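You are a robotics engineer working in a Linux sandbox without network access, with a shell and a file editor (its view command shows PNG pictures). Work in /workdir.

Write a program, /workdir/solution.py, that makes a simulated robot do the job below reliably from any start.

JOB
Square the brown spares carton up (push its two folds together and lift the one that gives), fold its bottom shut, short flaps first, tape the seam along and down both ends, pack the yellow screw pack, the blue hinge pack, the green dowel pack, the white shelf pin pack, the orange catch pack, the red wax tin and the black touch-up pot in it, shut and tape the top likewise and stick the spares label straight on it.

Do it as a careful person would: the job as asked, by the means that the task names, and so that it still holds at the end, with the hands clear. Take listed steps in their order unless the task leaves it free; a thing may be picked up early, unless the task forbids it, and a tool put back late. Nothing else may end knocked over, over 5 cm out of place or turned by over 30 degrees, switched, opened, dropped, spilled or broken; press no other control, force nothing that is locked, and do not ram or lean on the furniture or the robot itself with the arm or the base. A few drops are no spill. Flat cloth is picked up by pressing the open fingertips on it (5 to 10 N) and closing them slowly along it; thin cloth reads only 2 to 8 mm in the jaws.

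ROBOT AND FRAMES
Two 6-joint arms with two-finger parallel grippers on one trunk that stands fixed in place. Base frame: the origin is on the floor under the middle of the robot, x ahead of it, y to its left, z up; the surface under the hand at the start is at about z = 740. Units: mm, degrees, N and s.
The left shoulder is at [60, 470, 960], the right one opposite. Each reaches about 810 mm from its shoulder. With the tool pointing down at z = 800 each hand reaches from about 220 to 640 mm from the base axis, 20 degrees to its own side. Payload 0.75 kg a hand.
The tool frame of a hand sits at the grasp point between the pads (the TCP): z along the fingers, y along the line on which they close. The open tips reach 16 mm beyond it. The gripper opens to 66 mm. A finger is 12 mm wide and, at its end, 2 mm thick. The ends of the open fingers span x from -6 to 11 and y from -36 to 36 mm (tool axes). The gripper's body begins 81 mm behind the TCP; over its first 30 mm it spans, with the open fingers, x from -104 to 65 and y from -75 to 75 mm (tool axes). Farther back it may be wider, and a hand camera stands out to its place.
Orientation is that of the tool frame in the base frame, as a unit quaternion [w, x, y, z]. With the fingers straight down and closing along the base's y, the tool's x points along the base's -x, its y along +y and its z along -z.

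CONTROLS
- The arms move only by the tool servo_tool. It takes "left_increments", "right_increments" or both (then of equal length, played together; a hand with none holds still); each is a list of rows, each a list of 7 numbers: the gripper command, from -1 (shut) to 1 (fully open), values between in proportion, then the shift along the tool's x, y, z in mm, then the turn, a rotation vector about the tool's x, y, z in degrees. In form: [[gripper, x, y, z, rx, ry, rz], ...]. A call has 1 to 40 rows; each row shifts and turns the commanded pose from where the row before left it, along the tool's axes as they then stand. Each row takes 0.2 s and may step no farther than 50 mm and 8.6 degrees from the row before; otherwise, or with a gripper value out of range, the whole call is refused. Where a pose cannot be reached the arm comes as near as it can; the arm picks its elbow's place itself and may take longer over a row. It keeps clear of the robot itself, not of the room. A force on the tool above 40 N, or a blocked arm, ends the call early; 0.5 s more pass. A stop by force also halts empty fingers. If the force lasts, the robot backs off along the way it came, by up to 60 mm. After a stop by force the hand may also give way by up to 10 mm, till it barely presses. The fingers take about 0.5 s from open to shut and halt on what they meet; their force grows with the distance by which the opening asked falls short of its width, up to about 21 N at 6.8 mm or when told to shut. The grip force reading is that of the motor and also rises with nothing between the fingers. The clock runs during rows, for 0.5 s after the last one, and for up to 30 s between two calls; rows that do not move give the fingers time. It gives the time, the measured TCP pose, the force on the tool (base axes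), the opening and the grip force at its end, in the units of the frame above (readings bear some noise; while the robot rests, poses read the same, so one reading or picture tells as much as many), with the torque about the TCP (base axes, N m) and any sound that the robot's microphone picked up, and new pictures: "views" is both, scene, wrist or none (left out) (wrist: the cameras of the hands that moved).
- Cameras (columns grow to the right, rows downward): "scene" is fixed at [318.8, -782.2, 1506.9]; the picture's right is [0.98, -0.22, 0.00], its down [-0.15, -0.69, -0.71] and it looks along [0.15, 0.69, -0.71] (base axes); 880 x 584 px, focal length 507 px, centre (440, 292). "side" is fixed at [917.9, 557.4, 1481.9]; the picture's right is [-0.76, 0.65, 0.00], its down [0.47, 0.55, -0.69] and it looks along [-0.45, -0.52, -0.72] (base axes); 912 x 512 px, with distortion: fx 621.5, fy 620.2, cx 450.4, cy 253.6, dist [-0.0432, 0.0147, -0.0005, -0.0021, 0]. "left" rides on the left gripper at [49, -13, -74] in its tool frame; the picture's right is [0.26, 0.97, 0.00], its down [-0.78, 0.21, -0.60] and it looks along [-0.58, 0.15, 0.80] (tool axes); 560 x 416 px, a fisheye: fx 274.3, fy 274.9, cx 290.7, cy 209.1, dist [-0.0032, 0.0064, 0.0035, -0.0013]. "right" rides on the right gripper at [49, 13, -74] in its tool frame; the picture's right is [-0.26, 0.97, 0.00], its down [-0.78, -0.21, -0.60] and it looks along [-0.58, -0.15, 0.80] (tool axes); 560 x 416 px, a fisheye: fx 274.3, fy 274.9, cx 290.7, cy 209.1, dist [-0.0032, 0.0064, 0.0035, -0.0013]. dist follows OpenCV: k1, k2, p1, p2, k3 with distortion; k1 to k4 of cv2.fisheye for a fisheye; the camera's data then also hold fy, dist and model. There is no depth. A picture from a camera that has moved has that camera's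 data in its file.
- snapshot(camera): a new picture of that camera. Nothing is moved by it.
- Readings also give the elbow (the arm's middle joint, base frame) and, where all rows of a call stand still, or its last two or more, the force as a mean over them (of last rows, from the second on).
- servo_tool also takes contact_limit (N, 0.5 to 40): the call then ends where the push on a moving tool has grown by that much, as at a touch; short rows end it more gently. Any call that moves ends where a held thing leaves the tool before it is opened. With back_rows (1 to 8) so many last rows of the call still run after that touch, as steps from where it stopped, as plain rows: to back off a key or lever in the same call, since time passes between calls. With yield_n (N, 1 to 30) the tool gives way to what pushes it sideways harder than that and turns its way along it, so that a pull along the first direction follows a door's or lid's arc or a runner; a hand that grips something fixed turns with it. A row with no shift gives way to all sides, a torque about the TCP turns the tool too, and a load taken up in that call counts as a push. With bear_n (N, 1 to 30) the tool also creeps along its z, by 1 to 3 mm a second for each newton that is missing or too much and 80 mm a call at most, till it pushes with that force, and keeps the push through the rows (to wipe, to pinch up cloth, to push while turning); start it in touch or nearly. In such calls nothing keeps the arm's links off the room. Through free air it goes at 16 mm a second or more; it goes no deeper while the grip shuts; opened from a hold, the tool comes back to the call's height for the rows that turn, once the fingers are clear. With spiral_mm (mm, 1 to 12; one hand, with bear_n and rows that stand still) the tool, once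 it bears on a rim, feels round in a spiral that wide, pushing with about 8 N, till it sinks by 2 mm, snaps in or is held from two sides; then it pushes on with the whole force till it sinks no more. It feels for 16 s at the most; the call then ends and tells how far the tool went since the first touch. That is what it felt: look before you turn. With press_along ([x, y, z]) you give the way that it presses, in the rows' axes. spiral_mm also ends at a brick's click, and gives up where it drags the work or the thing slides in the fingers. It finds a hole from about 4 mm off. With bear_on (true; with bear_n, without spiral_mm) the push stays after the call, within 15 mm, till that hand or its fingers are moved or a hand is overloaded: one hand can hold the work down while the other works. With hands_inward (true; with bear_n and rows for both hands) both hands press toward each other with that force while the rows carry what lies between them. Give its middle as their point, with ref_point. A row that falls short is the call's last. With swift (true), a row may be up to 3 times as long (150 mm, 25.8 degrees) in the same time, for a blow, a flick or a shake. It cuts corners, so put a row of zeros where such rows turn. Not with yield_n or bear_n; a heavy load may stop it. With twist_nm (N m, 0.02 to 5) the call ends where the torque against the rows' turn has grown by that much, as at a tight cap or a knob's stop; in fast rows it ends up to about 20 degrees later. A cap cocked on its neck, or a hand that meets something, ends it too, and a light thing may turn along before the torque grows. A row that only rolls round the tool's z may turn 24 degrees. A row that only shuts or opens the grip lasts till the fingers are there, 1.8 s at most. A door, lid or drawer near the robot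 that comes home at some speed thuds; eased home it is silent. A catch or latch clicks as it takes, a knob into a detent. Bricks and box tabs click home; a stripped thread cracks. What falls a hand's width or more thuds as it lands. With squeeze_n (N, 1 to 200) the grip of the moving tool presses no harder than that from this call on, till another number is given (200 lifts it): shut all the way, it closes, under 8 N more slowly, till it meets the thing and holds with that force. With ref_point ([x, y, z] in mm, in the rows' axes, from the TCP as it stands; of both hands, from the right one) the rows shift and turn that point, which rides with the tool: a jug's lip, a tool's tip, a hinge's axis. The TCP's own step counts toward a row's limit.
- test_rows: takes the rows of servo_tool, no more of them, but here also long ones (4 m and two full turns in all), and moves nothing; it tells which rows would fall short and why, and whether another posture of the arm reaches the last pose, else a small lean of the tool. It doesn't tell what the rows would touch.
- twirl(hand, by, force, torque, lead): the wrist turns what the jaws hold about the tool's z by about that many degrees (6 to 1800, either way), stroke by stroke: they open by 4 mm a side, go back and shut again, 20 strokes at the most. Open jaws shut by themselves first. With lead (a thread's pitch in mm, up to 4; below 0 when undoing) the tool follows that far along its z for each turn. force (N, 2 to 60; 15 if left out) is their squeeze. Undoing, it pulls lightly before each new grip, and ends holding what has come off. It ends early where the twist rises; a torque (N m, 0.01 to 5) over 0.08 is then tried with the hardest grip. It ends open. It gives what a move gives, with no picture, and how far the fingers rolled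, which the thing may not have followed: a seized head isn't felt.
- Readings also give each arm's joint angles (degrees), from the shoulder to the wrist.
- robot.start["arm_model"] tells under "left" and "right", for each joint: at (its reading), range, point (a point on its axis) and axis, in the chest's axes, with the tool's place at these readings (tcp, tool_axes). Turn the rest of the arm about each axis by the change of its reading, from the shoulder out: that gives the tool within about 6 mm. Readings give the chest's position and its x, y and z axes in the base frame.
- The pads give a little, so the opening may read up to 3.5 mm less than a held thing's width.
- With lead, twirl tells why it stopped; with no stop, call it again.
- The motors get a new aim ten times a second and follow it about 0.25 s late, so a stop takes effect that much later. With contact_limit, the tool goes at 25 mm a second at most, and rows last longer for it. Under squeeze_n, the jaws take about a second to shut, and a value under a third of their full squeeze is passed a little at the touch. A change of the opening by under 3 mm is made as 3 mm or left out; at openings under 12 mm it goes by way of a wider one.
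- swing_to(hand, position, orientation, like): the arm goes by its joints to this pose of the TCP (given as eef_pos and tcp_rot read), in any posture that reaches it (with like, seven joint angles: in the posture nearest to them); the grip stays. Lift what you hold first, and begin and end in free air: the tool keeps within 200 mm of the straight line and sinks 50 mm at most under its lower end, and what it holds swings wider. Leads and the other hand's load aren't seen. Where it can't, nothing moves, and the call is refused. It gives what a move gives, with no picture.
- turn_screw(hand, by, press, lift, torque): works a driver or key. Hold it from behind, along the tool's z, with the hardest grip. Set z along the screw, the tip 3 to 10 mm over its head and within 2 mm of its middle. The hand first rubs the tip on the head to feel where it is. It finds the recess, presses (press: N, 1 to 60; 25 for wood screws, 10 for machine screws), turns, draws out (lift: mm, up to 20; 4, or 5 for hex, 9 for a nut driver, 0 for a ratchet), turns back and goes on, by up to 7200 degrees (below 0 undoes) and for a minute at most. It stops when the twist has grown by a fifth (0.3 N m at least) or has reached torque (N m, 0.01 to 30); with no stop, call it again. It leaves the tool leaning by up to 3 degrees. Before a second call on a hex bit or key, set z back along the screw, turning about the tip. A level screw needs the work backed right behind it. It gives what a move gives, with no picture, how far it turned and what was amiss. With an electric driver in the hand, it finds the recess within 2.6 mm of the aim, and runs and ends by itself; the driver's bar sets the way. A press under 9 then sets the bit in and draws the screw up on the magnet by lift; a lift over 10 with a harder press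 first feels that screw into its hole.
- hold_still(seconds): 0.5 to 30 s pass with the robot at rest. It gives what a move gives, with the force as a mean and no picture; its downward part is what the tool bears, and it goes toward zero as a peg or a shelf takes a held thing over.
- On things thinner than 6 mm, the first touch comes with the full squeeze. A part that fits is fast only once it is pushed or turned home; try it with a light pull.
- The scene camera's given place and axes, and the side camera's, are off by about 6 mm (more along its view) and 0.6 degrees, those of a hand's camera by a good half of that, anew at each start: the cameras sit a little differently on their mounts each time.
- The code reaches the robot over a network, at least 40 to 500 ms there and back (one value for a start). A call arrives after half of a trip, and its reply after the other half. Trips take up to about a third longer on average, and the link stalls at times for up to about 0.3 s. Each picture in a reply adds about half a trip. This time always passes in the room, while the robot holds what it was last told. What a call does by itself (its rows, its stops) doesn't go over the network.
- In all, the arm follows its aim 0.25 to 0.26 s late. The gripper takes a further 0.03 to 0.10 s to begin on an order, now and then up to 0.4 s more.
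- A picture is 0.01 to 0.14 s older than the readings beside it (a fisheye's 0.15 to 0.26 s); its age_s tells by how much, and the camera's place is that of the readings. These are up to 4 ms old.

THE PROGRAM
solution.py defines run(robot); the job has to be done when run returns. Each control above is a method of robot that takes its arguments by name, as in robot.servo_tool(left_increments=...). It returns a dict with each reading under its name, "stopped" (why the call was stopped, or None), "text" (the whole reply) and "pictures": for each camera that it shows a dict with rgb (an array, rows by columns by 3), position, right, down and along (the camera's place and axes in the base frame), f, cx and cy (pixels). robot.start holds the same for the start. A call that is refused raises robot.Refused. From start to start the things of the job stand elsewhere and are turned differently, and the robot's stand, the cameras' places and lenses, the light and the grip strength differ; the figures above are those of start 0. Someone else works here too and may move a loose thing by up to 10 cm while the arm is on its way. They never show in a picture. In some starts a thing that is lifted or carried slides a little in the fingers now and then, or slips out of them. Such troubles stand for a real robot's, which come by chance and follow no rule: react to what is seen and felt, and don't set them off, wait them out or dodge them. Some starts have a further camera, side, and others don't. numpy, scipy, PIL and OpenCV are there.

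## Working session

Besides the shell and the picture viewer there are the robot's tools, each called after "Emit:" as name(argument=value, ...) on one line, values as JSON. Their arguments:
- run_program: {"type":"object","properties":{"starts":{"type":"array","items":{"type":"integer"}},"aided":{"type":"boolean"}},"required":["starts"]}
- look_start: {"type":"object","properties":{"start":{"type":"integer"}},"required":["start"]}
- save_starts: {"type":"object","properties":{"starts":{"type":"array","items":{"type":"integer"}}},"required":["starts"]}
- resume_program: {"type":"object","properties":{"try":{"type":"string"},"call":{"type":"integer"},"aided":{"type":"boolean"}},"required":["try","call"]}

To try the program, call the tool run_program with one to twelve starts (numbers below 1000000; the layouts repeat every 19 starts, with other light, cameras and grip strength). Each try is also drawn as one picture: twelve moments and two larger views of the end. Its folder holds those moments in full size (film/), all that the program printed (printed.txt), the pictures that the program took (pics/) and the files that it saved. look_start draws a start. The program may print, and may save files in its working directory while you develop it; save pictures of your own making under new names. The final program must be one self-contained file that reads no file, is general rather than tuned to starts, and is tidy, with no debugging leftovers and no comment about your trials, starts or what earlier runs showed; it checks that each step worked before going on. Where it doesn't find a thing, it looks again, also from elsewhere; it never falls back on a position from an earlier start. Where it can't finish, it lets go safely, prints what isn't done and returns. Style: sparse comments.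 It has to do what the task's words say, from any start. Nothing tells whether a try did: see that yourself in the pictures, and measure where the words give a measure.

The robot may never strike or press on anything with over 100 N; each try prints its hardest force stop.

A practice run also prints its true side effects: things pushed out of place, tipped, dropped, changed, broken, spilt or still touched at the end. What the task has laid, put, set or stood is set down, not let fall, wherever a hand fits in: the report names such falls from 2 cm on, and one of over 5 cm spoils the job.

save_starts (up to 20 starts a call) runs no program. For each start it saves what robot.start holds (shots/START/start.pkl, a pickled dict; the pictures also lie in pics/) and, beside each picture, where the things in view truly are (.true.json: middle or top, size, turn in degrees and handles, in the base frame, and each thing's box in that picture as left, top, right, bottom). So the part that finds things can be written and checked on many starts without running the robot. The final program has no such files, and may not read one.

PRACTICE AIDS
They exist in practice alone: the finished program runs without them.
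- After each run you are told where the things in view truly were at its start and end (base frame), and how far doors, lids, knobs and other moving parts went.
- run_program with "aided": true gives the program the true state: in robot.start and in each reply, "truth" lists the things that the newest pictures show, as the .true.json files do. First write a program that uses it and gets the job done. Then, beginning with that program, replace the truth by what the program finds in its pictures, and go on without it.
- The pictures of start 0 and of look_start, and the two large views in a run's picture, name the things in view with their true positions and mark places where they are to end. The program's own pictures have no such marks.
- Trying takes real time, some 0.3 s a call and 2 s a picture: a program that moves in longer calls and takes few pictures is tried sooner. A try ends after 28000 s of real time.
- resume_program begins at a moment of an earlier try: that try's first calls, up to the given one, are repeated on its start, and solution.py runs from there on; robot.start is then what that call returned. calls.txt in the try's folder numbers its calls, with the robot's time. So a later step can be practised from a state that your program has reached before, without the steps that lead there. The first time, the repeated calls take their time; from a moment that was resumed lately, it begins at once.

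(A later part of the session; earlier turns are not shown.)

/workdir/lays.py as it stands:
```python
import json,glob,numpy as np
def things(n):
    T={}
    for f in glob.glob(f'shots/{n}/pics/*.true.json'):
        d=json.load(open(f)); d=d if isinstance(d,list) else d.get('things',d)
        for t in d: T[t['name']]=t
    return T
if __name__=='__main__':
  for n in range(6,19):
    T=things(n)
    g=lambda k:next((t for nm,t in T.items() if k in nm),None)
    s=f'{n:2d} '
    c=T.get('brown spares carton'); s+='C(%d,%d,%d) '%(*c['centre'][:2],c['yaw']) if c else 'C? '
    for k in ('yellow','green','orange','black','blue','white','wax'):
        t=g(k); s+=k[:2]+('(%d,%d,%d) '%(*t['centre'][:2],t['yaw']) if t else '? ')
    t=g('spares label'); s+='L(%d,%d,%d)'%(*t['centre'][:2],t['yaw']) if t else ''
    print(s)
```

```bash
cd /workdir; cat p3_job.py
```

```text
# ---------------------------------------------------------------- the carton

LONG, WIDE, FLAP, CARD = 122.0, 87.0, 87.0, 3.5  # half sizes between mid-planes, flap length, thickness
RIM = {'bottom': TABLE + 186.5, 'top': TABLE + 103}  # height of the long flaps' creases
WORK = vec(482, 45, -90)  # where the carton is squared up
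STAND = vec(365, 0, -90)
PACKING = vec(360, -25, -90)
TAPING = vec(358, -125, -29)
NO_FORCE = np.zeros(3)


class Place:
    """Level axes: a along the carton toward the right hand's end, b across it."""

    def __init__(self, pose, z):
        self.pose, self.o, self.R = vec(*pose[:3]), vec(pose[0], pose[1], z), rot(Z, pose[2])
        self.a, self.b, self.yaw = self.R[:, 0], self.R[:, 1], pose[2]

    def at(self, *v):
        return self.o + self.R @ vec(*v)


def steps(a, b, size):
    return np.linspace(a, b, int(np.ceil(norm(np.subtract(b, a)) / size)) + 1)[1:]


def facing(h, p, lean, roll=0):
    return tool(heading(p - SHOULDER[h]), lean, roll)


REST = {'left': (vec(330, 330, 1060), tool(-30, 10), 1, NO_FORCE), 'right': (vec(300, -400, 1060), tool(15, 10), 1, NO_FORCE)}


def rest(bot, hands=HANDS):
    bot.go({h: (np.r_[bot.arm[h].aim[0][:2], max(bot.arm[h].aim[0][2], 1040)], None, None, NO_FORCE) for h in hands},
           {h: REST[h] for h in hands})


def drag_flat(bot, C):
    """Slides the flat carton to the work place with a fingertip of each hand."""
    def press(pose, z, force=0):
        P = Place(pose, TABLE)
        R = {h: tool(pose[2] + 90 + 25 * SIDE[h], 15) for h in HANDS}
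        return {h: (tip_at(P.at(s, -20, z), R[h]), R[h], -1, -Z * force) for h, s in zip(HANDS, (-40, 210))}
    bot.go(press(C.pose, 150), press(C.pose, 35), settle=1)
    bot.go(press(C.pose, 12), press(C.pose, 12, 7), step=6)
    bot.go(*(press(p, 12, 7) for p in steps(C.pose, WORK, 8)), step=8, turn=2)
    bot.go(press(WORK, 14), press(WORK, 70), step=12)


def square_up(bot, C):
    """The left hand pins the lower flap's ledge; the right pushes the far fold in and lifts it."""
    RL = frame(-Z * cs(46) + C.b * sn(46), x=-C.a)

    def ledge(v, z, force=0):
        return tip_at(C.at(20, v, z), RL, -2), RL, -1, -Z * force

    def fork(s, z, lean):
        R = frame(-Z * cs(lean) - C.a * sn(lean), x=-C.b)
        return tip_at(C.at(s, -30, z), R, -33), R, 1

    def arc(t):
        return fork(120 + 160 * cs(t) + CARD * sn(t), CARD + 160 * sn(t) - CARD * cs(t), min(14 + 0.6 * t, 50 + 0.1 * t))
    bot.go({'left': ledge(-146, 60), 'right': fork(299, 70, 14)})
    bot.go({'left': ledge(-144, 10), 'right': fork(299, 3, 14)}, step=12, settle=3)
    bot.move('left', ledge(-132, 10), ledge(-124, 3), ledge(-124, 3, 12), step=3)
    C.o += C.b * 9
    bot.move('right', fork(284, 3, 14), fork(282, 20, 16), *map(arc, steps(8, 40, 8)), step=4)
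    bot.move('right', *map(arc, steps(40, 138, 8)), step=8)
    bot.wait(15)
    bot.move('right', *map(arc, steps(138, 62, 8)), step=10)
    bot.go({'left': (bot.left.aim[0] + vec(-10, 0, 25), None, None, NO_FORCE), 'right': bot.shifted('right', vec(0, -30, 30))},
           {'left': (vec(290, C.o[1], 860),), 'right': bot.shifted('right', vec(0, -50, 110))}, {'left': (vec(280, C.o[1] + 10, 990),)})


def stand_up(bot, C, shear, pose, rim):
    """Takes the lying carton by the two short flaps that face the robot and stands it with them up."""
    def pinch(c, yaw, pitch, depth=15, grip=-1, slant=0):
        Rc = rot(Z, yaw) @ rot(X, -pitch)
        R = frame(Rc @ vec(0, cs(15), -sn(15)), y=-Rc[:, 0])
        return {h: (c + Rc @ vec(SIDE[h] * LONG + slant, depth - 133.5, 30), R, grip) for h in HANDS}
    c, slant = C.at(0, 0, 88.5), 117 * cs(shear)
    out = pinch(c, C.yaw, 0, -26, 1, slant)
    bot.go({h: (p + vec(-10, -40 * SIDE[h], 140), R, 1) for h, (p, R, _) in out.items()})
    bot.go(out, settle=1)
    bot.go(pinch(c, C.yaw, 0, 15, 1, slant), step=10)
    bot.jaws(HANDS, -1)
    if min(arm.width for arm in bot.arm.values()) < 1.2:
        raise Stuck('a short flap was missed')
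    keys = np.array([[*c, C.yaw, 0], [*c + 25 * Z, C.yaw, 0], [c[0] - 15, c[1] / 2, 915, -90, 30],
                     [410, 0, 917, -90, 60], [*STAND[:2], 900, -90, 90], [*pose[:2], rim - 28, pose[2], 90], [*pose[:2], rim - 51, pose[2], 90]])
    way = [k for a, b in zip(keys, keys[1:]) for k in steps(a, b, 10)]
    bot.go(pinch(c, C.yaw, 0), *(pinch(k[:3], *k[3:]) for k in way), step=12, turn=4, hold=2)
    bot.jaws(HANDS, 0)
    bot.go(pinch(keys[-1, :3], pose[2], 90, -35, 0), step=12)


def fold_short(bot, B, start, most):
    """Bends both short flaps past flat, so that they stay nearly shut."""
    def push(t, out=0, up=0, bent=0):
        way = {}
        for h in HANDS:
            o = B.a * SIDE[h]
            along, face = Z * cs(t) - o * sn(t), o * cs(t) + Z * sn(t)
            R = frame(-Z * cs(20) - o * sn(20), x=-o)
            p = B.o + o * (LONG + out) + Z * (up - 4) + 66 * along + 1.7 * face
            way[h] = (tip_at(p - R[:, 0] * 6 * cs(np.clip(t, 0, 90)), R), R, 0.6, -face * 3.5 * bent)
        return way
    bot.go(push(start, 25 - start / 4, 75))
    bot.go(push(start, 16 - start / 3), settle=1)
    bot.go(*(push(t, bent=min(1, (t - start) / 25)) for t in np.r_[start, steps(start, most, 10)]), step=10)
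    bot.wait(15)
    bot.go(*(push(t) for t in steps(most, 50, 12)), push(45, up=75), step=15)


def spread(bot, B, short):
    """Bends a pair of top flaps outward, to make room for the hand."""
    def push(t, inside=0, up=0, force=0):
        way = {}
        for h in HANDS:
            o = SIDE[h] * (B.a if short else -B.b)
            along, face = Z * cs(t) + o * sn(t), Z * sn(t) - o * cs(t)
            R = frame(-Z * cs(12) - B.a * SIDE[h] * sn(12), x=-o) if short else tool(B.yaw + 90 + 90 * SIDE[h], 35)
            p = B.o + o * ((LONG if short else WIDE) - inside) + Z * (up - 4 * short) + 66 * along + (3 + 7 * cs(t)) * face
            way[h] = (tip_at(p, R), R, 0.6 if short else -1, -face * force)
        return way
    bot.go(push(0, 15, 70))
    bot.go(push(0, 15), settle=1)
    bot.go(*(push(t, force=(3 if short else 5) * min(1, t / 25)) for t in np.r_[0, steps(0, 88, 8)]), step=8, hold=15)
    report(bot, B)
    bot.go(*(push(t) for t in steps(88, 25, 12)), push(25, up=70), step=15)


def carry(bot, B, pose, weight, splayed=0):
    """Lifts the carton by its two long flaps, first raising them if they are splayed, and sets it down at another pose."""
    def pinch(pose, up=0, grip=-1, force=0, out=0, bent=splayed > 0):
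        P, way = Place(pose, B.o[2]), {}
        for h, lean in zip(HANDS, (30, 14)):
            a, o = P.a * SIDE[h], -P.b * SIDE[h]
            way[h] = (P.o + a * 28 + o * (WIDE + out) + Z * (74 + up), frame(-Z * cs(lean) - a * sn(lean), x=a), grip, Z * force / 2 - o * 4 * bent)
        return way

    def arc(pose, t, clear=0, up=0):
        return pinch(pose, FLAP * (cs(t) - 1) + up, 1, 0, max(0, FLAP * sn(t) - 30 + clear), np.clip((splayed - t) / 35, 0, 1))
    bot.go(arc(B.pose, splayed, 18, 70))
    bot.go(arc(B.pose, splayed, 18), step=12, settle=1)
    if splayed:
        bot.go(*(arc(B.pose, t) for t in np.linspace(splayed, 20, 6)), pinch(B.pose, 0, 1), step=8)
    bot.jaws(HANDS, -1, squeeze_n=200)
    if min(arm.width for arm in bot.arm.values()) < 1.2:
        raise Stuck('a long flap was missed')
    bot.go(pinch(B.pose, 12, force=weight), *(pinch(p, 12, force=weight) for p in steps(B.pose, pose, 10)), step=10, turn=4)
    report(bot, B)
    bot.go(pinch(pose), step=4, settle=1, tol=2)
    bot.jaws(HANDS, 1)
    bot.go(*(arc(pose, t) for t in np.linspace(0, splayed, 6)), arc(pose, splayed, 12, 60), step=12)


def fold_long(bot, B, start):
    """Pushes both long flaps shut, then holds them with the two fingers of the left hand."""
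    tools = {'left': tool(B.yaw - 45, 38), 'right': tool(B.yaw + 90, 30)}

    def push(t, out=0, up=0, force=0):
        way = {}
        for h, R in tools.items():
            o = -B.b * SIDE[h]
            along, face = Z * cs(t) - o * sn(t), o * cs(t) + Z * sn(t)
            p = B.o + o * (WIDE + out) + Z * up + 56 * along + (3 + 3 * cs(t)) * face
            way[h] = (tip_at(p, R), R, -1, -face * force)
        return way
    bot.go(push(start, 25 - start * 0.6, 80))
    bot.go(push(start, 16 - start * 0.7), settle=1)
    for a, z in ((start, 30), (30, 55), (55, 78)):
        bot.go(*(push(t, force=6.5 * min(1, (t - start) / (20 - start / 2))) for t in steps(a, z, 6)), step=6, settle=2, tol=2.5)
        report(bot, B)
    bot.go(push(84, force=7), push(90, force=11), step=6)
    report(bot, B)
    bot.wait(12)
    bot.left.trim *= 0
    bot.move('left', push(90)['left'], push(70, up=70)['left'], hold_shut(B, 8, 95))
    bot.move('left', hold_shut(B, 8, 66), settle=1)
    bot.move('left', hold_shut(B, 0, 30, 3), hold_shut(B, 0, 4, 10), step=6)
    bot.right.trim *= 0
    bot.go({'right': push(90)['right'], 'left': hold_shut(B, 0, 4, 20)}, {'right': push(90, up=25)['right']},
           {'right': push(90, 50, 110)['right']})


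def hold_shut(B, v, z, force=0):
    R = tool(B.yaw - 20, 38)
    return tip_at(B.at(-68, v, z), R), R, 1, -Z * force


# ---------------------------------------------------------------- the tape gun

ROLLER, GUN_MASS_AT, GUN_WEIGHT = vec(235, -31, 0), vec(120, 8, -3), 4.5  # from the middle of the handle
SPLAY = 33  # angle between the fingers and the handle while the gun hangs


class Gun:
    """Where the gun lay, and how it sits in the jaws: the grip point in its own frame and its angle to the fingers."""

    def __init__(self, home, arm):
        self.home, self.roll_offset, self.grip, self.splay = home, arm.offset[5], vec(-13, 0, -9), SPLAY

    def hand(self, roller, yaw, lean=0, push=NO_FORCE):
        """The waypoint that puts the roller there and presses with push; the gun twists in the jaws under load."""
        G = rot(Z, yaw) @ rot(Y, 90) @ rot(Z, lean)
        p = roller + G @ (self.grip - ROLLER)
        moment = (np.cross(roller - p, push) + np.cross(G @ (GUN_MASS_AT - self.grip), Z * GUN_WEIGHT)) / 1000
        R = rot(G[:, 2], 7.5 * np.tanh(moment @ G[:, 2] / 0.55)) @ frame(G @ vec(cs(self.splay), 0, -sn(self.splay)), y=-G[:, 1])
        return p + G[:, 1] * 2.5 * (push @ G[:, 1]), R, -1, np.r_[push + Z * GUN_WEIGHT, moment]

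    def on(self, B, a, z, lean=0, along=0, up=0, v=0):
        return self.hand(B.at(a, v, z), B.yaw - 90, lean, B.a * along + Z * up)

    def resting(self, pitch, lean, x):
        """The waypoint with the nose on the board and the handle raised, canted or swung to keep the wrist off its stop."""
        rise, raised = 258 * sn(pitch) - 12 * sn(pitch) ** 2 + 29 * (cs(pitch) - 1), min(1, pitch / 40)
        for k in np.arange(0, 20, 0.5):
            p = self.home.at(x, 240 * cs(pitch) * sn(k * raised), rise)
            R = rot(self.home.a, k * (raised - 1)) @ tool(self.home.yaw - k * raised, lean, 180)
            if -170 < ik('right', p, R)[5] - self.roll_offset < 0:
                break
        return p, R, -1, Z * min(pitch / 6, 2 + pitch / 45)

    def way_to(self, B):
        turns = np.linspace(self.home.yaw - 20, B.yaw - 90, 6)
        spots = np.linspace(vec(370, -380, 1100), vec(430, -370, 1100), 6)
        return [(p, tool(yaw, 14 - self.splay, 180), -1, Z * GUN_WEIGHT) for p, yaw in zip(spots, turns)] + [self.on(B, 185, 865 - B.o[2])]


def take_gun(bot, gun):
    """Grips the handle from above and lifts it, so that the gun pivots nose down in the jaws."""
    G, R = gun.home, gun.resting(0, 6, 0)[1]
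    bot.move('right', (G.at(0, 20, 150), tool(G.yaw - 25, 10, 180), 0.7), (G.at(0, 0, 45), rot(Z, -5) @ R), settle=1)
    bot.move('right', (G.o, R), step=10, settle=1)
    bot.jaws(['right'], -1)
    if not 18 < bot.right.width < 28:
        raise Stuck('the tape gun was missed')
    back = (370 - G.o[0]) / G.a[0]
    way = [gun.resting(p, min(6, 90 - SPLAY - p), back * p / 76) for p in steps(0, 76, 8)]
    bot.move('right', *way, (way[-1][0] + 70 * Z, rot(Z, -5) @ way[-1][1], -1, Z * GUN_WEIGHT), step=10, turn=3)


def put_gun(bot, B, gun):
    way = [gun.resting(p, 6 + p / 8, 250 * (1 - cs(p))) for p in np.linspace(56, 0, 8)]
    bot.move('right', *gun.way_to(B)[::-1], (way[0][0] + 80 * Z, rot(Z, -5) @ way[0][1]), step=20, turn=5)
    bot.move('right', *way, (gun.home.at(0, 0, -3),), step=10, turn=3, hold=2)
    bot.jaws(['right'], 0.7)
    bot.move('right', (gun.home.at(0, 0, 45), rot(Z, -5) @ way[-1][1]), (gun.home.at(0, 20, 150), tool(gun.home.yaw - 25, 10, 180)), step=15)


def steady(B, z, force=0):
    R = tool(B.yaw - 40, 42)
    return tip_at(B.at(15, 62, z), R), R, -1, -Z * force


def tape(bot, B, gun):
    def roll(*spots, step=5, **k):
        bot.move('right', *(gun.on(B, *s) for s in spots), step=step, turn=3, hold=2, **k)
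        gunstate(bot, B)
    bot.move('right', *gun.way_to(B), step=20, turn=5)
    low = -44 if B.o[2] < RIM['bottom'] else -58
    roll((165, low, 3), step=10, settle=1)
    _, _, _, gun.splay, grip = gun_in_hand(bot); gun.grip = grip * vec(1, 0, 1)
    roll((150, low, 3), step=10, settle=1)
    mark(bot, 'wall')
    a, free = 136, bot.right.width
    gun.splay -= 3
    roll((a, low, 3), (a, low, 3, -3))
    while bot.right.width < free + 1.3 and a > 116:
        a -= 4
        roll((a, low, 3, -3))
    _, _, _, gun.splay, grip = gun_in_hand(bot); gun.grip = grip * vec(1, 0, 1)
    roll((a, -30, 4, -3, 1), (a, -8, 5, -3, 1))
    roll((136, 2, 4, -2.2, 1), (133, 12, 2, -2), (126, 15, 0, -1.8), (116, 15, -2, -1.5))
    for z in (18, 21, 24):
        if bot.right.width > free + 0.7:
            roll((116, z, -2, -1.5))
    roll((110, 14, -4, -1.2, -4), (100, 14, -6, -1.2, -7))
    roll((0, 14, -6, -1.2, -7))
    mark(bot, 'half')
    bot.move('left', hold_shut(B, 0, 4), hold_shut(B, 0, 50), (B.at(-100, 200, 110),))
    roll((-85, 14, -6, -1.2, -7))
    bot.move('left', (B.at(-20, 200, 110), steady(B, 0)[1], -1), steady(B, 50))
    bot.move('left', steady(B, 3), steady(B, 3, 12), step=8)
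    mark(bot, 'end')
    finish(bot, B, gun, roll)


def finish(bot, B, gun, roll):
    def corner(t, lean, down=0):
        press = 7 - t / 36
        return -124 - 12 * sn(t), 2 + 12 * cs(t) - down, lean, press * sn(t) - 1.2 * cs(t), -press * cs(t) - 1.2 * sn(t), 0
    low = -46 if B.o[2] < RIM['bottom'] else -62
    roll((-100, 14, 0, -1.2, -7))
    gun.splay += 2
    roll((-115, 14, 6, -1.2, -7))
    gun.splay += 1.5
    for k in ((0, 12), (20, 26), (45, 42), (65, 54), (90, 54, 2), (90, 54, 12), (90, 54, 30), (90, 54, 2 - low)):
        roll(corner(*k))
    mark(bot, 'down')
    roll((-134, low, 45, 3, 0))
    roll((-134, low, 35, 2, 0))
    roll((-165, low + 5, 30))
    report(bot, B)
    bot.move('left', steady(B, 3), steady(B, 70), (B.at(-20, 200, 110),), REST['left'])
    bot.move('right', gun.on(B, -170, 45, 5), gun.on(B, -20, 45, 0, v=-60), gun.on(B, 170, 45, 0, v=-130), step=20, turn=5)


def squeeze(c, yaw, roll=0, tilt=0, force=0, out=0, grip=1):
    """Fingertips on both end walls, on the line through c. They only grip when nearly head-on."""
    Rc, way = rot(Z, yaw) @ rot(X, -roll), {}
    for h in HANDS:
        n, w = -SIDE[h] * Rc[:, 0], Rc[:, 2]
        R = frame(n * cs(tilt) - w * sn(tilt), x=-n * sn(tilt) - w * cs(tilt))
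        way[h] = (tip_at(c - n * (LONG + 3 + out), R), R, grip, n * force)
    return way


def slide(bot, B, pose):
    """Turns the carton between the hands, pushes it lengthwise to the pose and turns it again."""
    def hold(k, tilt=60, force=0, out=0, up=0):
        return squeeze(vec(k[0], k[1], B.o[2] - 40 + up), k[2], 0, tilt, force, out)
    course = np.clip(-90 + wrap(heading(pose - B.pose) + 90, 180), -108, -50)
    end = B.pose[:2] + vec(cs(course), sn(course)) * (pose[1] - B.pose[1]) / sn(course)
    keys = np.array([B.pose, [*B.pose[:2], course], [*end, course], [*end, pose[2]]])
    bot.go(hold(keys[0], 75, out=25, up=90))
    bot.go(hold(keys[0], out=22), hold(keys[0], out=2), step=10)
    for a, b in zip(keys, keys[1:]):
        bot.go(hold(a, force=6), *(hold(k, force=6) for k in steps(a, b, 8)), step=8, turn=4)
        report(bot, Place(b, 0)); print(b)
    bot.go(hold(keys[-1], out=2), hold(keys[-1], out=25), hold(keys[-1], 75, out=30, up=90), step=12)


def lay_down(bot, B):
    """Lifts the taped carton and lays it on its side, the open end toward the robot."""
    def hold(k, force=8, out=0, tilt=0):
        return squeeze(k[:3], k[3], k[4] + 20, tilt, force, out, 0.4)
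    c, end = B.at(0, -50, -50), vec(WORK[0], 0, TABLE + WIDE + 51)
    keys = np.array([[*c, B.yaw, 0], [*c + 30 * Z, B.yaw, 0], [*(c + end)[:2] / 2, 935, -90, 45], [*end + 30 * Z, -90, 90], [*end, -90, 90]])
    bot.go(hold(keys[0], 0, 30, 8), hold(keys[0], 0, 10, 5), step=15, settle=1)
    bot.go(hold(keys[0], 0), hold(keys[0]), step=3)
    for a, b in zip(keys, keys[1:]):
        bot.go(*(hold(k) for k in steps(a, b, 10)), step=10, turn=4)
        report(bot)
    bot.go(hold(keys[-1], 0), hold(keys[-1], 0, 25), step=6)
    bot.go(hold(keys[-1] + vec(-30, 0, 110, 0, 0), 0, 45))


# ---------------------------------------------------------------- the spares

BOARD, FLOOR = TABLE + 9, TABLE + 7.5
# size; place in the carton, low things where the short flaps dip in; lean of the hand; grip off the middle
SPARES = {'yellow screw pack': ((72, 48, 35), (-4, -33, 0), 25, 0),
          'blue hinge pack': ((76, 44, 26), (-71, 33, 0), -10, 18),
          'green dowel pack': ((68, 45, 40), (12, 33, 0), 25, 0),
          'white shelf pin pack': ((56, 40, 30), (-80, -33, 0), -10, 12),
          'orange catch pack': ((64, 40, 28), (76, -33, 0), 28, -12),
          'red wax tin': ((52, 52, 24), (82, 33, 0), 28, 0),
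          'black touch-up pot': ((42, 42, 40), (-4, -30, 35), 25, 0)}


def pack(bot, B, name, P):
    """Takes one of the spares from its place P and sets it down in the carton."""
    (length, width, height), (a, b, z), lean, off = SPARES[name]
    hold = vec(off, 0, height - 1)
    yaw = -90 if length == width else -90 + wrap(P.yaw + 90, 180)
    yaw += 180 * (lean < 0)
    G = rot(Z, yaw)
    p, R = P.o + G @ hold, G @ tool(0, lean)
    high = np.r_[p[:2], 918 + height], R
    bot.move('left', (*high, 1))
    bot.move('left', (p + 45 * Z, R), settle=2)
    bot.move('left', (p, R), step=12, settle=1, tol=2)
    bot.jaws(['left'], -1, squeeze_n=12)
    print(name, bot.left.width, bot.left.miss)
    if abs(bot.left.width - width + 1) > 5:
        raise Stuck(f'the {name} was missed')
    cant = 0 if z else 16 * np.sign(b)
    G = B.R @ rot(X, cant)
    q, R = B.at(a, b, FLOOR - B.o[2] + z + 2 + width / 2 * abs(sn(cant))) + G @ hold, G @ tool(0, lean)
    over = np.r_[(q - B.R @ vec(a / 4, b / 3, 0))[:2], 918 + height], R
    bot.move('left', (p + 30 * Z,), high, over, step=20)
    bot.move('left', (q + 45 * Z, R), step=15, settle=2)
    bot.move('left', (q, R), step=8, settle=1)
    print('   ', bot.left.width, bot.left.miss)
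    bot.jaws(['left'], min(1, (width + 12) / 33 - 1))
    bot.move('left', (q - R[:, 2] * 25,), over, step=20)
```

```bash
cd /workdir; cat devrun.py exp.py build.py dry.py dx.py
```

```text
"dev only: truth eyes, state log for resume"
import pickle,glob,copy,os
np.set_printoptions(precision=1,suppress=True,linewidth=200)
DQ0={'left':vec(0.25,-0.05,-0.07,-1.2,0.2,-2.13)*JOINT_SIGN['left'],'right':vec(1.8,-0.09,0.24,-4.,-1.56,-2.18)}
LOG=[]; T={}; MEM={}
_take=Body.take
def take(self,r):
    if LOG is not None and hasattr(self.left,'goal'): pass
    return _take(self,r)
def truth(bot,cam='scene'):
    r=bot.robot.snapshot(camera=cam)
    now={t['name'].replace('brown spares carton ','').replace('brown spares ',''):t for t in r.get('truth',[])}; T.update(now); return now
def mark(bot,name):
    truth(bot); LOG.append((bot.reply['t'],name,{h:copy.deepcopy(vars(a)) for h,a in bot.arm.items()},dict(T),copy.deepcopy(MEM))); pickle.dump(LOG,open('log.pkl','wb'))
    print('MARK',name,'t=%.1f'%bot.reply['t'])
def begin(robot,run=None,name=None):
    bot=Body(robot) if not run else None
    if run:
        L=pickle.load(open(glob.glob(f'/workdir/runs/{run}*/log.pkl')[0],'rb')); i=[l[1] for l in L].index(name); LOG.extend(L[:i+1])
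        bot=Body.__new__(Body); bot.robot=robot; bot.heard=[]; bot.arm={h:Arm(h) for h in HANDS}; bot.left,bot.right=bot.arm['left'],bot.arm['right']
        for h,a in bot.arm.items(): vars(a).update(L[i][2][h])
        T.update(L[i][3]); MEM.update(L[i][4]); bot.wait(0.5)
    else:
        for h,a in bot.arm.items(): a.offset=DQ0[h]; bot.resync(h)
    return bot
def true_pose(bot,kind):
    any('carton' in truth(bot,cam) for cam in ('scene','side','left','right')); c=T['carton']
    if kind=='flat': return Place([*c['centre'][:2],c['yaw']],TABLE)
    if kind=='side':
        l,r=(vec(*T[k]['centre']) for k in ('left wall','right wall')); return Place([*(l+r)[:2]/2,-90+wrap(heading(r-l)+90,180)],TABLE)
    yaw=-60+wrap(c['yaw']+60,180); p=vec(*c['centre'])+rot(Z,yaw)[:,1]*(87 if kind=='bottom' else -87)
    return Place([p[0],p[1],yaw],RIM[kind])
def report(bot,B=None,tag=''):
    now=truth(bot); c=now.get('carton'); R=np.eye(3) if B is None else B.R
    print(tag,'  ',c and (c['centre'],c['yaw'],c['tilt']),' '.join(''.join(w[0] for w in k.split())+':%.0f'%t['now'] for k,t in sorted(now.items()) if 'now' in t),'missL',bot.left.miss@R,'R',bot.right.miss@R,[h for h in bot.heard if h]); bot.heard=[]
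def true_gun(bot):
    truth(bot); t=T.get('red carton tape gun',{'handles':[[345,-384,778]],'yaw':2}); H=t['handles'][0]; return Place([H[0],H[1],t['yaw']],H[2])
def gun_in_hand(bot):
    any('red carton tape gun' in truth(bot,c) for c in('scene','side','right')); t=T['red carton tape gun']; H=np.array(t['handles'][0]); d=np.array(t['centre'])-H
    y=-bot.right.R[:,1]; e=d-y*(d@y); ang=np.degrees(np.arctan2(d@y,norm(e)))-10.7
    x=unit(e)*cs(ang)+y*sn(ang); y=unit(y-x*(x@y)); G=np.c_[x,y,np.cross(x,y)]
    return H,G,ang,np.degrees(np.arctan2(-bot.right.R[:,2]@G[:,2],bot.right.R[:,2]@unit(e))),(bot.right.p-H)@G
def gunstate(bot,B):
    H,G,tw,phi,grip=gun_in_hand(bot); r=H+G@ROLLER
    print('  roller',(r-B.o)@B.R,'lam %.0f oop %.0f phi %.0f tw %.0f'%(np.degrees(np.arcsin(G[:,0]@B.a)),np.degrees(np.arcsin(G[:,0]@B.b)),phi,tw),grip,'w',bot.right.width,'miss',bot.right.miss@B.R,[h for h in bot.heard if h]); bot.heard=[]
def true_item(bot,name):
    truth(bot); t=T[name]; return Place([*t['centre'][:2],t['yaw']],t['foot_top_z'][0])
def items(bot,B):
    now=truth(bot,'left')
    for k in SPARES:
        if k in now: t=now[k]; print('  ',k[:6],(vec(*t['centre'])-B.o)@B.R,t['yaw'],t['tilt'],t['foot_top_z'])
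def inspect(bot,B):
    bot.move('left',(B.at(-120,150,150),tool(B.yaw-30,30),1),(B.at(-165,10,40),tool(B.yaw-10,5),1)); truth(bot,'left')
    bot.move('left',(B.at(-120,150,150),tool(B.yaw-30,30),1)); rest(bot,['left'])
    bot.move('right',(B.at(170,-20,150),tool(B.yaw+150,0),1),(B.at(165,-10,30),tool(B.yaw+170,0),1)); truth(bot,'right')
    bot.move('right',(B.at(170,-20,150),)); rest(bot); truth(bot); truth(bot,'side')
def run(robot):
    bot=begin(robot,'055','gun2')
    gun=Gun(Place([446,-362,2],778),bot.right); gun.home=Place([352,-382,2],778)
    B=true_pose(bot,'top'); print(B.pose); tape(bot,B,gun); mark(bot,'taped2')
    put_gun(bot,B,gun); mark(bot,'put2'); inspect(bot,B)
import sys
parts=['p1_arm.py','p3_job.py','devrun.py','exp.py'] if len(sys.argv)<2 else sys.argv[1:]
open('solution.py','w').write('\n\n'.join(open(p).read() for p in parts))
"runs exp.py against a kinematic stand-in to catch reach errors"
import pickle,sys,numpy as np
src=open('solution.py').read(); g={}; exec(compile(src,'solution.py','exec'),g)
globals().update({k:v for k,v in g.items() if not k.startswith('__')})
HP=np.array([(0,36,16),(0,-36,16)]+[(x,y,z) for x in(-20,20) for y in(-75,75) for z in(-70,-97)]+[(62,y,z) for y in(-25,25) for z in(-66,-88)]+[(-110,y,z) for y in(-21,21) for z in(-95,-132)]+[(42*cs(a),42*sn(a),z) for a in range(0,360,45) for z in(-110,-170,-235)],float)
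def clear(p,R):
    P=p+HP@R.T; dx,dz=P[:,0]-170,P[:,2]-833
    plat=np.where((dx>0)&(dz>0),np.hypot(dx,dz),np.maximum(dx,dz)); return round(plat.min()),round(P[2:,2].min()-740)
class Fake:
    def __init__(s):
        s.start=pickle.load(open('shots/0/start.pkl','rb')); s.pose={h:[vec(*s.start[h+'_eef_pos']),Rotation.from_quat(np.roll(s.start[h+'_tcp_rot'],-1)).as_matrix()] for h in HANDS}; s.t=0; s.n=0; s.cl={}; s.w=3; s.minm={h:(999,) for h in HANDS}
    def rep(s):
        r={'t':s.t,'stopped':None}; s.n+=1
        for h,(p,R) in s.pose.items():
            q=ik(h,p,R); r.update({h+'_eef_pos':p,h+'_tcp_rot':np.roll(Rotation.from_matrix(R).as_quat(),1),h+'_joint angles':np.insert(q*JOINT_SIGN[h],2,0),h+'_width':s.w})
        return r
    def servo_tool(s,**k):
        for h in HANDS:
            for r in k.get(h+'_increments',[]):
                assert norm(r[1:4])<50 and norm(r[4:])<8.6,(h,r)
                p,R=s.pose[h]; s.pose[h]=[p+R@r[1:4],R@spin(r[4:])]; q=ik(h,*s.pose[h]); m=min(margin(q),abs(q[4])-10)
                s.cl[h]=tuple(map(min,s.cl.get(h,(999,999)),clear(*s.pose[h])))
                if m<s.minm[h][0]: s.minm[h]=(round(m),q.round(),p.round())
        s.t+=0.5+0.2*max(len(k.get(h+'_increments',[])) for h in HANDS); return s.rep()
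    def swing_to(s,**k): return s.rep()
    def hold_still(s,seconds): s.t+=seconds; return s.rep()
    def show(s,tag): print(tag,'t%.0f n%d'%(s.t,s.n),*[(h[0],m[0],*m[1].astype(int).tolist()).__repr__().replace(', ',' ') for h,m in s.minm.items() if len(m)>1],'plat/table',*s.cl.values()); s.cl={}; s.minm={h:(999,) for h in HANDS}
F=Fake(); bot=Body(F); g['report']=lambda *a,**k:None
exec(open(sys.argv[1]).read())
"dry run of exp.py with a fixed pose as truth"
import sys
POSE=eval(sys.argv[2]) if len(sys.argv)>2 else None
g['begin']=lambda *a,**k:bot
seq=list(POSE)
def tp(b,kind):
    p=seq.pop(0) if len(seq)>1 else seq[0]
    return Place(p,TABLE if kind in('flat','side') else RIM[kind])
g['true_pose']=tp; g['truth']=lambda *a,**k:{}; g['T'].update({'inside':{'top':[0,0,0]}}); g['mark']=lambda b,n:F.show(n); g['print']=lambda *a,**k:None
import lays,os
LT=lays.things(int(os.environ.get('LAY',0)))
def ti(b,name):
    t=LT[name]; F.w=SPARES[name][0][1]; F.show('  before '+name); return Place([*t['centre'][:2],t['yaw']],749)
g['true_gun']=lambda b:(setattr(F,'w',22),Place([348,-383,2],778))[1]; g['gunstate']=lambda *a:None; g['gun_in_hand']=lambda b:(0,0,0,33,vec(-11,0,-10)); g['true_item']=ti; g['items']=lambda *a:None
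bot.go(REST); g['run'](F); F.show('end')
```

```bash
cd /workdir; cat runs/056_start0/printed.txt | cut -c1-220; tail -60 runs/056_start0/calls.txt | cut -c1-140; ls runs/056_start0 runs/056_start0/pics | tail -30
```

```text
[ 348.6 -128.5  -24. ]
  roller [166.8   4.4 -41.4] lam 4 oop 1 phi 32 tw -1 [-9.6  1.7 -9.6] w 21.8 miss [ 1.3  0.4 -0.4] []
  roller [151.3  -1.4 -44.4] lam 3 oop -0 phi 32 tw -1 [-10.3   1.   -9.3] w 21.8 miss [ 0.3 -0.5  0.4] []
MARK wall t=997.6
  roller [138.8  -0.8 -42.8] lam 5 oop 0 phi 28 tw 7 [-11.7   3.4 -10.3] w 23.0 miss [ 3.8 -1.9  4.5] ['rip']
  roller [138.1  -0.7 -42.8] lam 5 oop 0 phi 28 tw 7 [-11.1   3.1  -9.9] w 23.2 miss [ 7.7 -2.3  3.8] []
  roller [137.8  -0.9  -8. ] lam 7 oop 0 phi 28 tw 7 [-10.7   2.5 -10.1] w 23.2 miss [ 9.  -2.9  0.8] ['rip']
  roller [84.9  4.1 21.9] lam -6 oop 1 phi 28 tw 0 [-13.2   1.8  -9.8] w 21.8 miss [-7.   2.1  5. ] ['rip']
  roller [92.3  4.2 13.2] lam -7 oop -0 phi 29 tw -1 [-13.    1.1  -9.7] w 21.9 miss [-2.5  4.9  0.1] ['rip']
  roller [-5.5  0.4 13.2] lam -7 oop -0 phi 28 tw -2 [-13.2   1.4  -9.7] w 21.9 miss [0.1 0.8 0.3] ['rip', 'rip', 'rip']
MARK half t=1019.9
  roller [-93.1   3.1  13.2] lam -7 oop -0 phi 28 tw -2 [-13.2   1.   -8.6] w 21.9 miss [-2.9  2.3  0.4] ['rip', 'rip']
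MARK end t=1036.7
  roller [-119.5   -1.3   12.6] lam -2 oop -1 phi 29 tw -1 [-12.3   1.4  -8.1] w 21.9 miss [-4.7  1.2 -2. ] ['rip']
  roller [-145.1    2.8    4.4] lam 1 oop -0 phi 29 tw -2 [-12.2   0.3  -8.4] w 21.9 miss [-4.6  1.8 -9.3] []
  roller [-161.1    8.5    0.1] lam 6 oop 1 phi 29 tw -1 [-12.6   1.   -7.8] w 21.9 miss [-4.2  0.3 -9.9] []
  roller [-136.2    7.    -0.6] lam 25 oop 1 phi 29 tw -1 [-12.6   0.7  -6.7] w 21.9 miss [ 2.  -0.3 -8.1] []
  roller [-134.5   15.2   -1.5] lam 40 oop 3 phi 27 tw -6 [-13.   -0.8  -7.2] w 22.7 miss [ 4.5  1.1 -4.9] []
  roller [-135.1   17.2   -2.1] lam 52 oop 3 phi 27 tw -7 [-13.2  -1.5  -6.4] w 23.0 miss [ 2.6  1.  -3.4] []
  roller [-128.1   22.6    8.7] lam 54 oop 4 phi 27 tw -7 [-12.8  -1.8  -7.1] w 23.0 miss [1.6 1.9 3.2] []
  roller [-127.2   22.8    9. ] lam 55 oop 4 phi 28 tw -6 [-12.9  -0.6  -6.3] w 22.7 miss [-0.1  1.2 10.9] []
  roller [-125.9   20.4   10.4] lam 60 oop 4 phi 30 tw -2 [-12.1   0.3  -6.1] w 22.1 miss [-10.1   0.7  15.4] []
  roller [-127.8   20.9    8.2] lam 62 oop 4 phi 31 tw 0 [-11.1  -0.1  -6.4] w 21.9 miss [-17.9  -0.5  21.1] []
MARK down t=1070.5
  roller [-127.2   20.7    9.1] lam 53 oop 4 phi 33 tw 0 [-11.1  -0.   -5.7] w 21.9 miss [-24.4  -2.3  26.1] []
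  roller [-127.4   20.1    9.2] lam 42 oop 3 phi 35 tw 0 [-10.2   0.5  -5.9] w 21.9 miss [-23.6   2.4  35.4] []
  roller [-166.1    5.1  -35.5] lam 30 oop 0 phi 32 tw -4 [-11.4  -0.5  -5.3] w 22.2 miss [-0.6  0.3  6.1] []
    ([384.0, -49.0, 792.0], -24.0, 90) btf:90 fbf:90 ftf:90 ltf:90 rtf:90 missL [ 2.  -3.3  5.7] R [-0.6  0.3  6.1] []
MARK taped2 t=1094.8
MARK put2 t=1120.7
424 1011.2 s servo_tool
425 1011.7 s snapshot
426 1013.9 s servo_tool
427 1014.3 s snapshot
428 1019.9 s servo_tool
429 1020.2 s snapshot
430 1020.9 s snapshot
431 1025.4 s servo_tool
432 1030.1 s servo_tool
433 1030.5 s snapshot
434 1033.6 s servo_tool
435 1036.7 s servo_tool
436 1037.1 s snapshot
437 1040.4 s servo_tool
438 1040.7 s snapshot
439 1044.0 s servo_tool
440 1044.4 s snapshot
441 1047.5 s servo_tool
442 1047.8 s snapshot
443 1051.9 s servo_tool
444 1052.2 s snapshot
445 1056.7 s servo_tool
446 1057.1 s snapshot
447 1060.8 s servo_tool
448 1061.1 s snapshot
449 1062.8 s servo_tool
450 1063.2 s snapshot
451 1065.1 s servo_tool
452 1065.5 s snapshot
453 1067.8 s servo_tool
454 1068.2 s snapshot
455 1070.5 s servo_tool
456 1070.8 s snapshot
457 1071.4 s snapshot
458 1074.7 s servo_tool
459 1075.1 s snapshot
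460 1078.5 s servo_tool
461 1078.8 s snapshot
462 1081.1 s servo_tool
463 1081.6 s snapshot
464 1082.2 s snapshot
465 1087.8 s servo_tool
466 1094.8 s servo_tool
467 1095.2 s snapshot
468 1104.2 s servo_tool
469 1106.3 s servo_tool
470 1115.3 s servo_tool
471 1117.2 s servo_tool
472 1120.7 s servo_tool
473 1121.1 s snapshot
474 1125.8 s servo_tool
475 1126.2 s snapshot
476 1128.8 s servo_tool
477 1132.3 s servo_tool
478 1136.0 s servo_tool
479 1136.4 s snapshot
480 1138.8 s servo_tool
481 1145.3 s servo_tool
482 1145.7 s snapshot
483 1146.4 s snapshot
511_scene.json
511_scene.png
513_scene.json
513_scene.png
515_scene.json
515_scene.png
517_scene.json
517_scene.png
518_scene.json
518_scene.png
520_scene.json
520_scene.png
522_scene.json
522_scene.png
524_scene.json
524_scene.png
525_scene.json
525_scene.png
528_scene.json
528_scene.png
534_scene.json
534_scene.png
536_left.json
536_left.png
540_right.json
540_right.png
543_scene.json
543_scene.png
544_side.json
544_side.png
```

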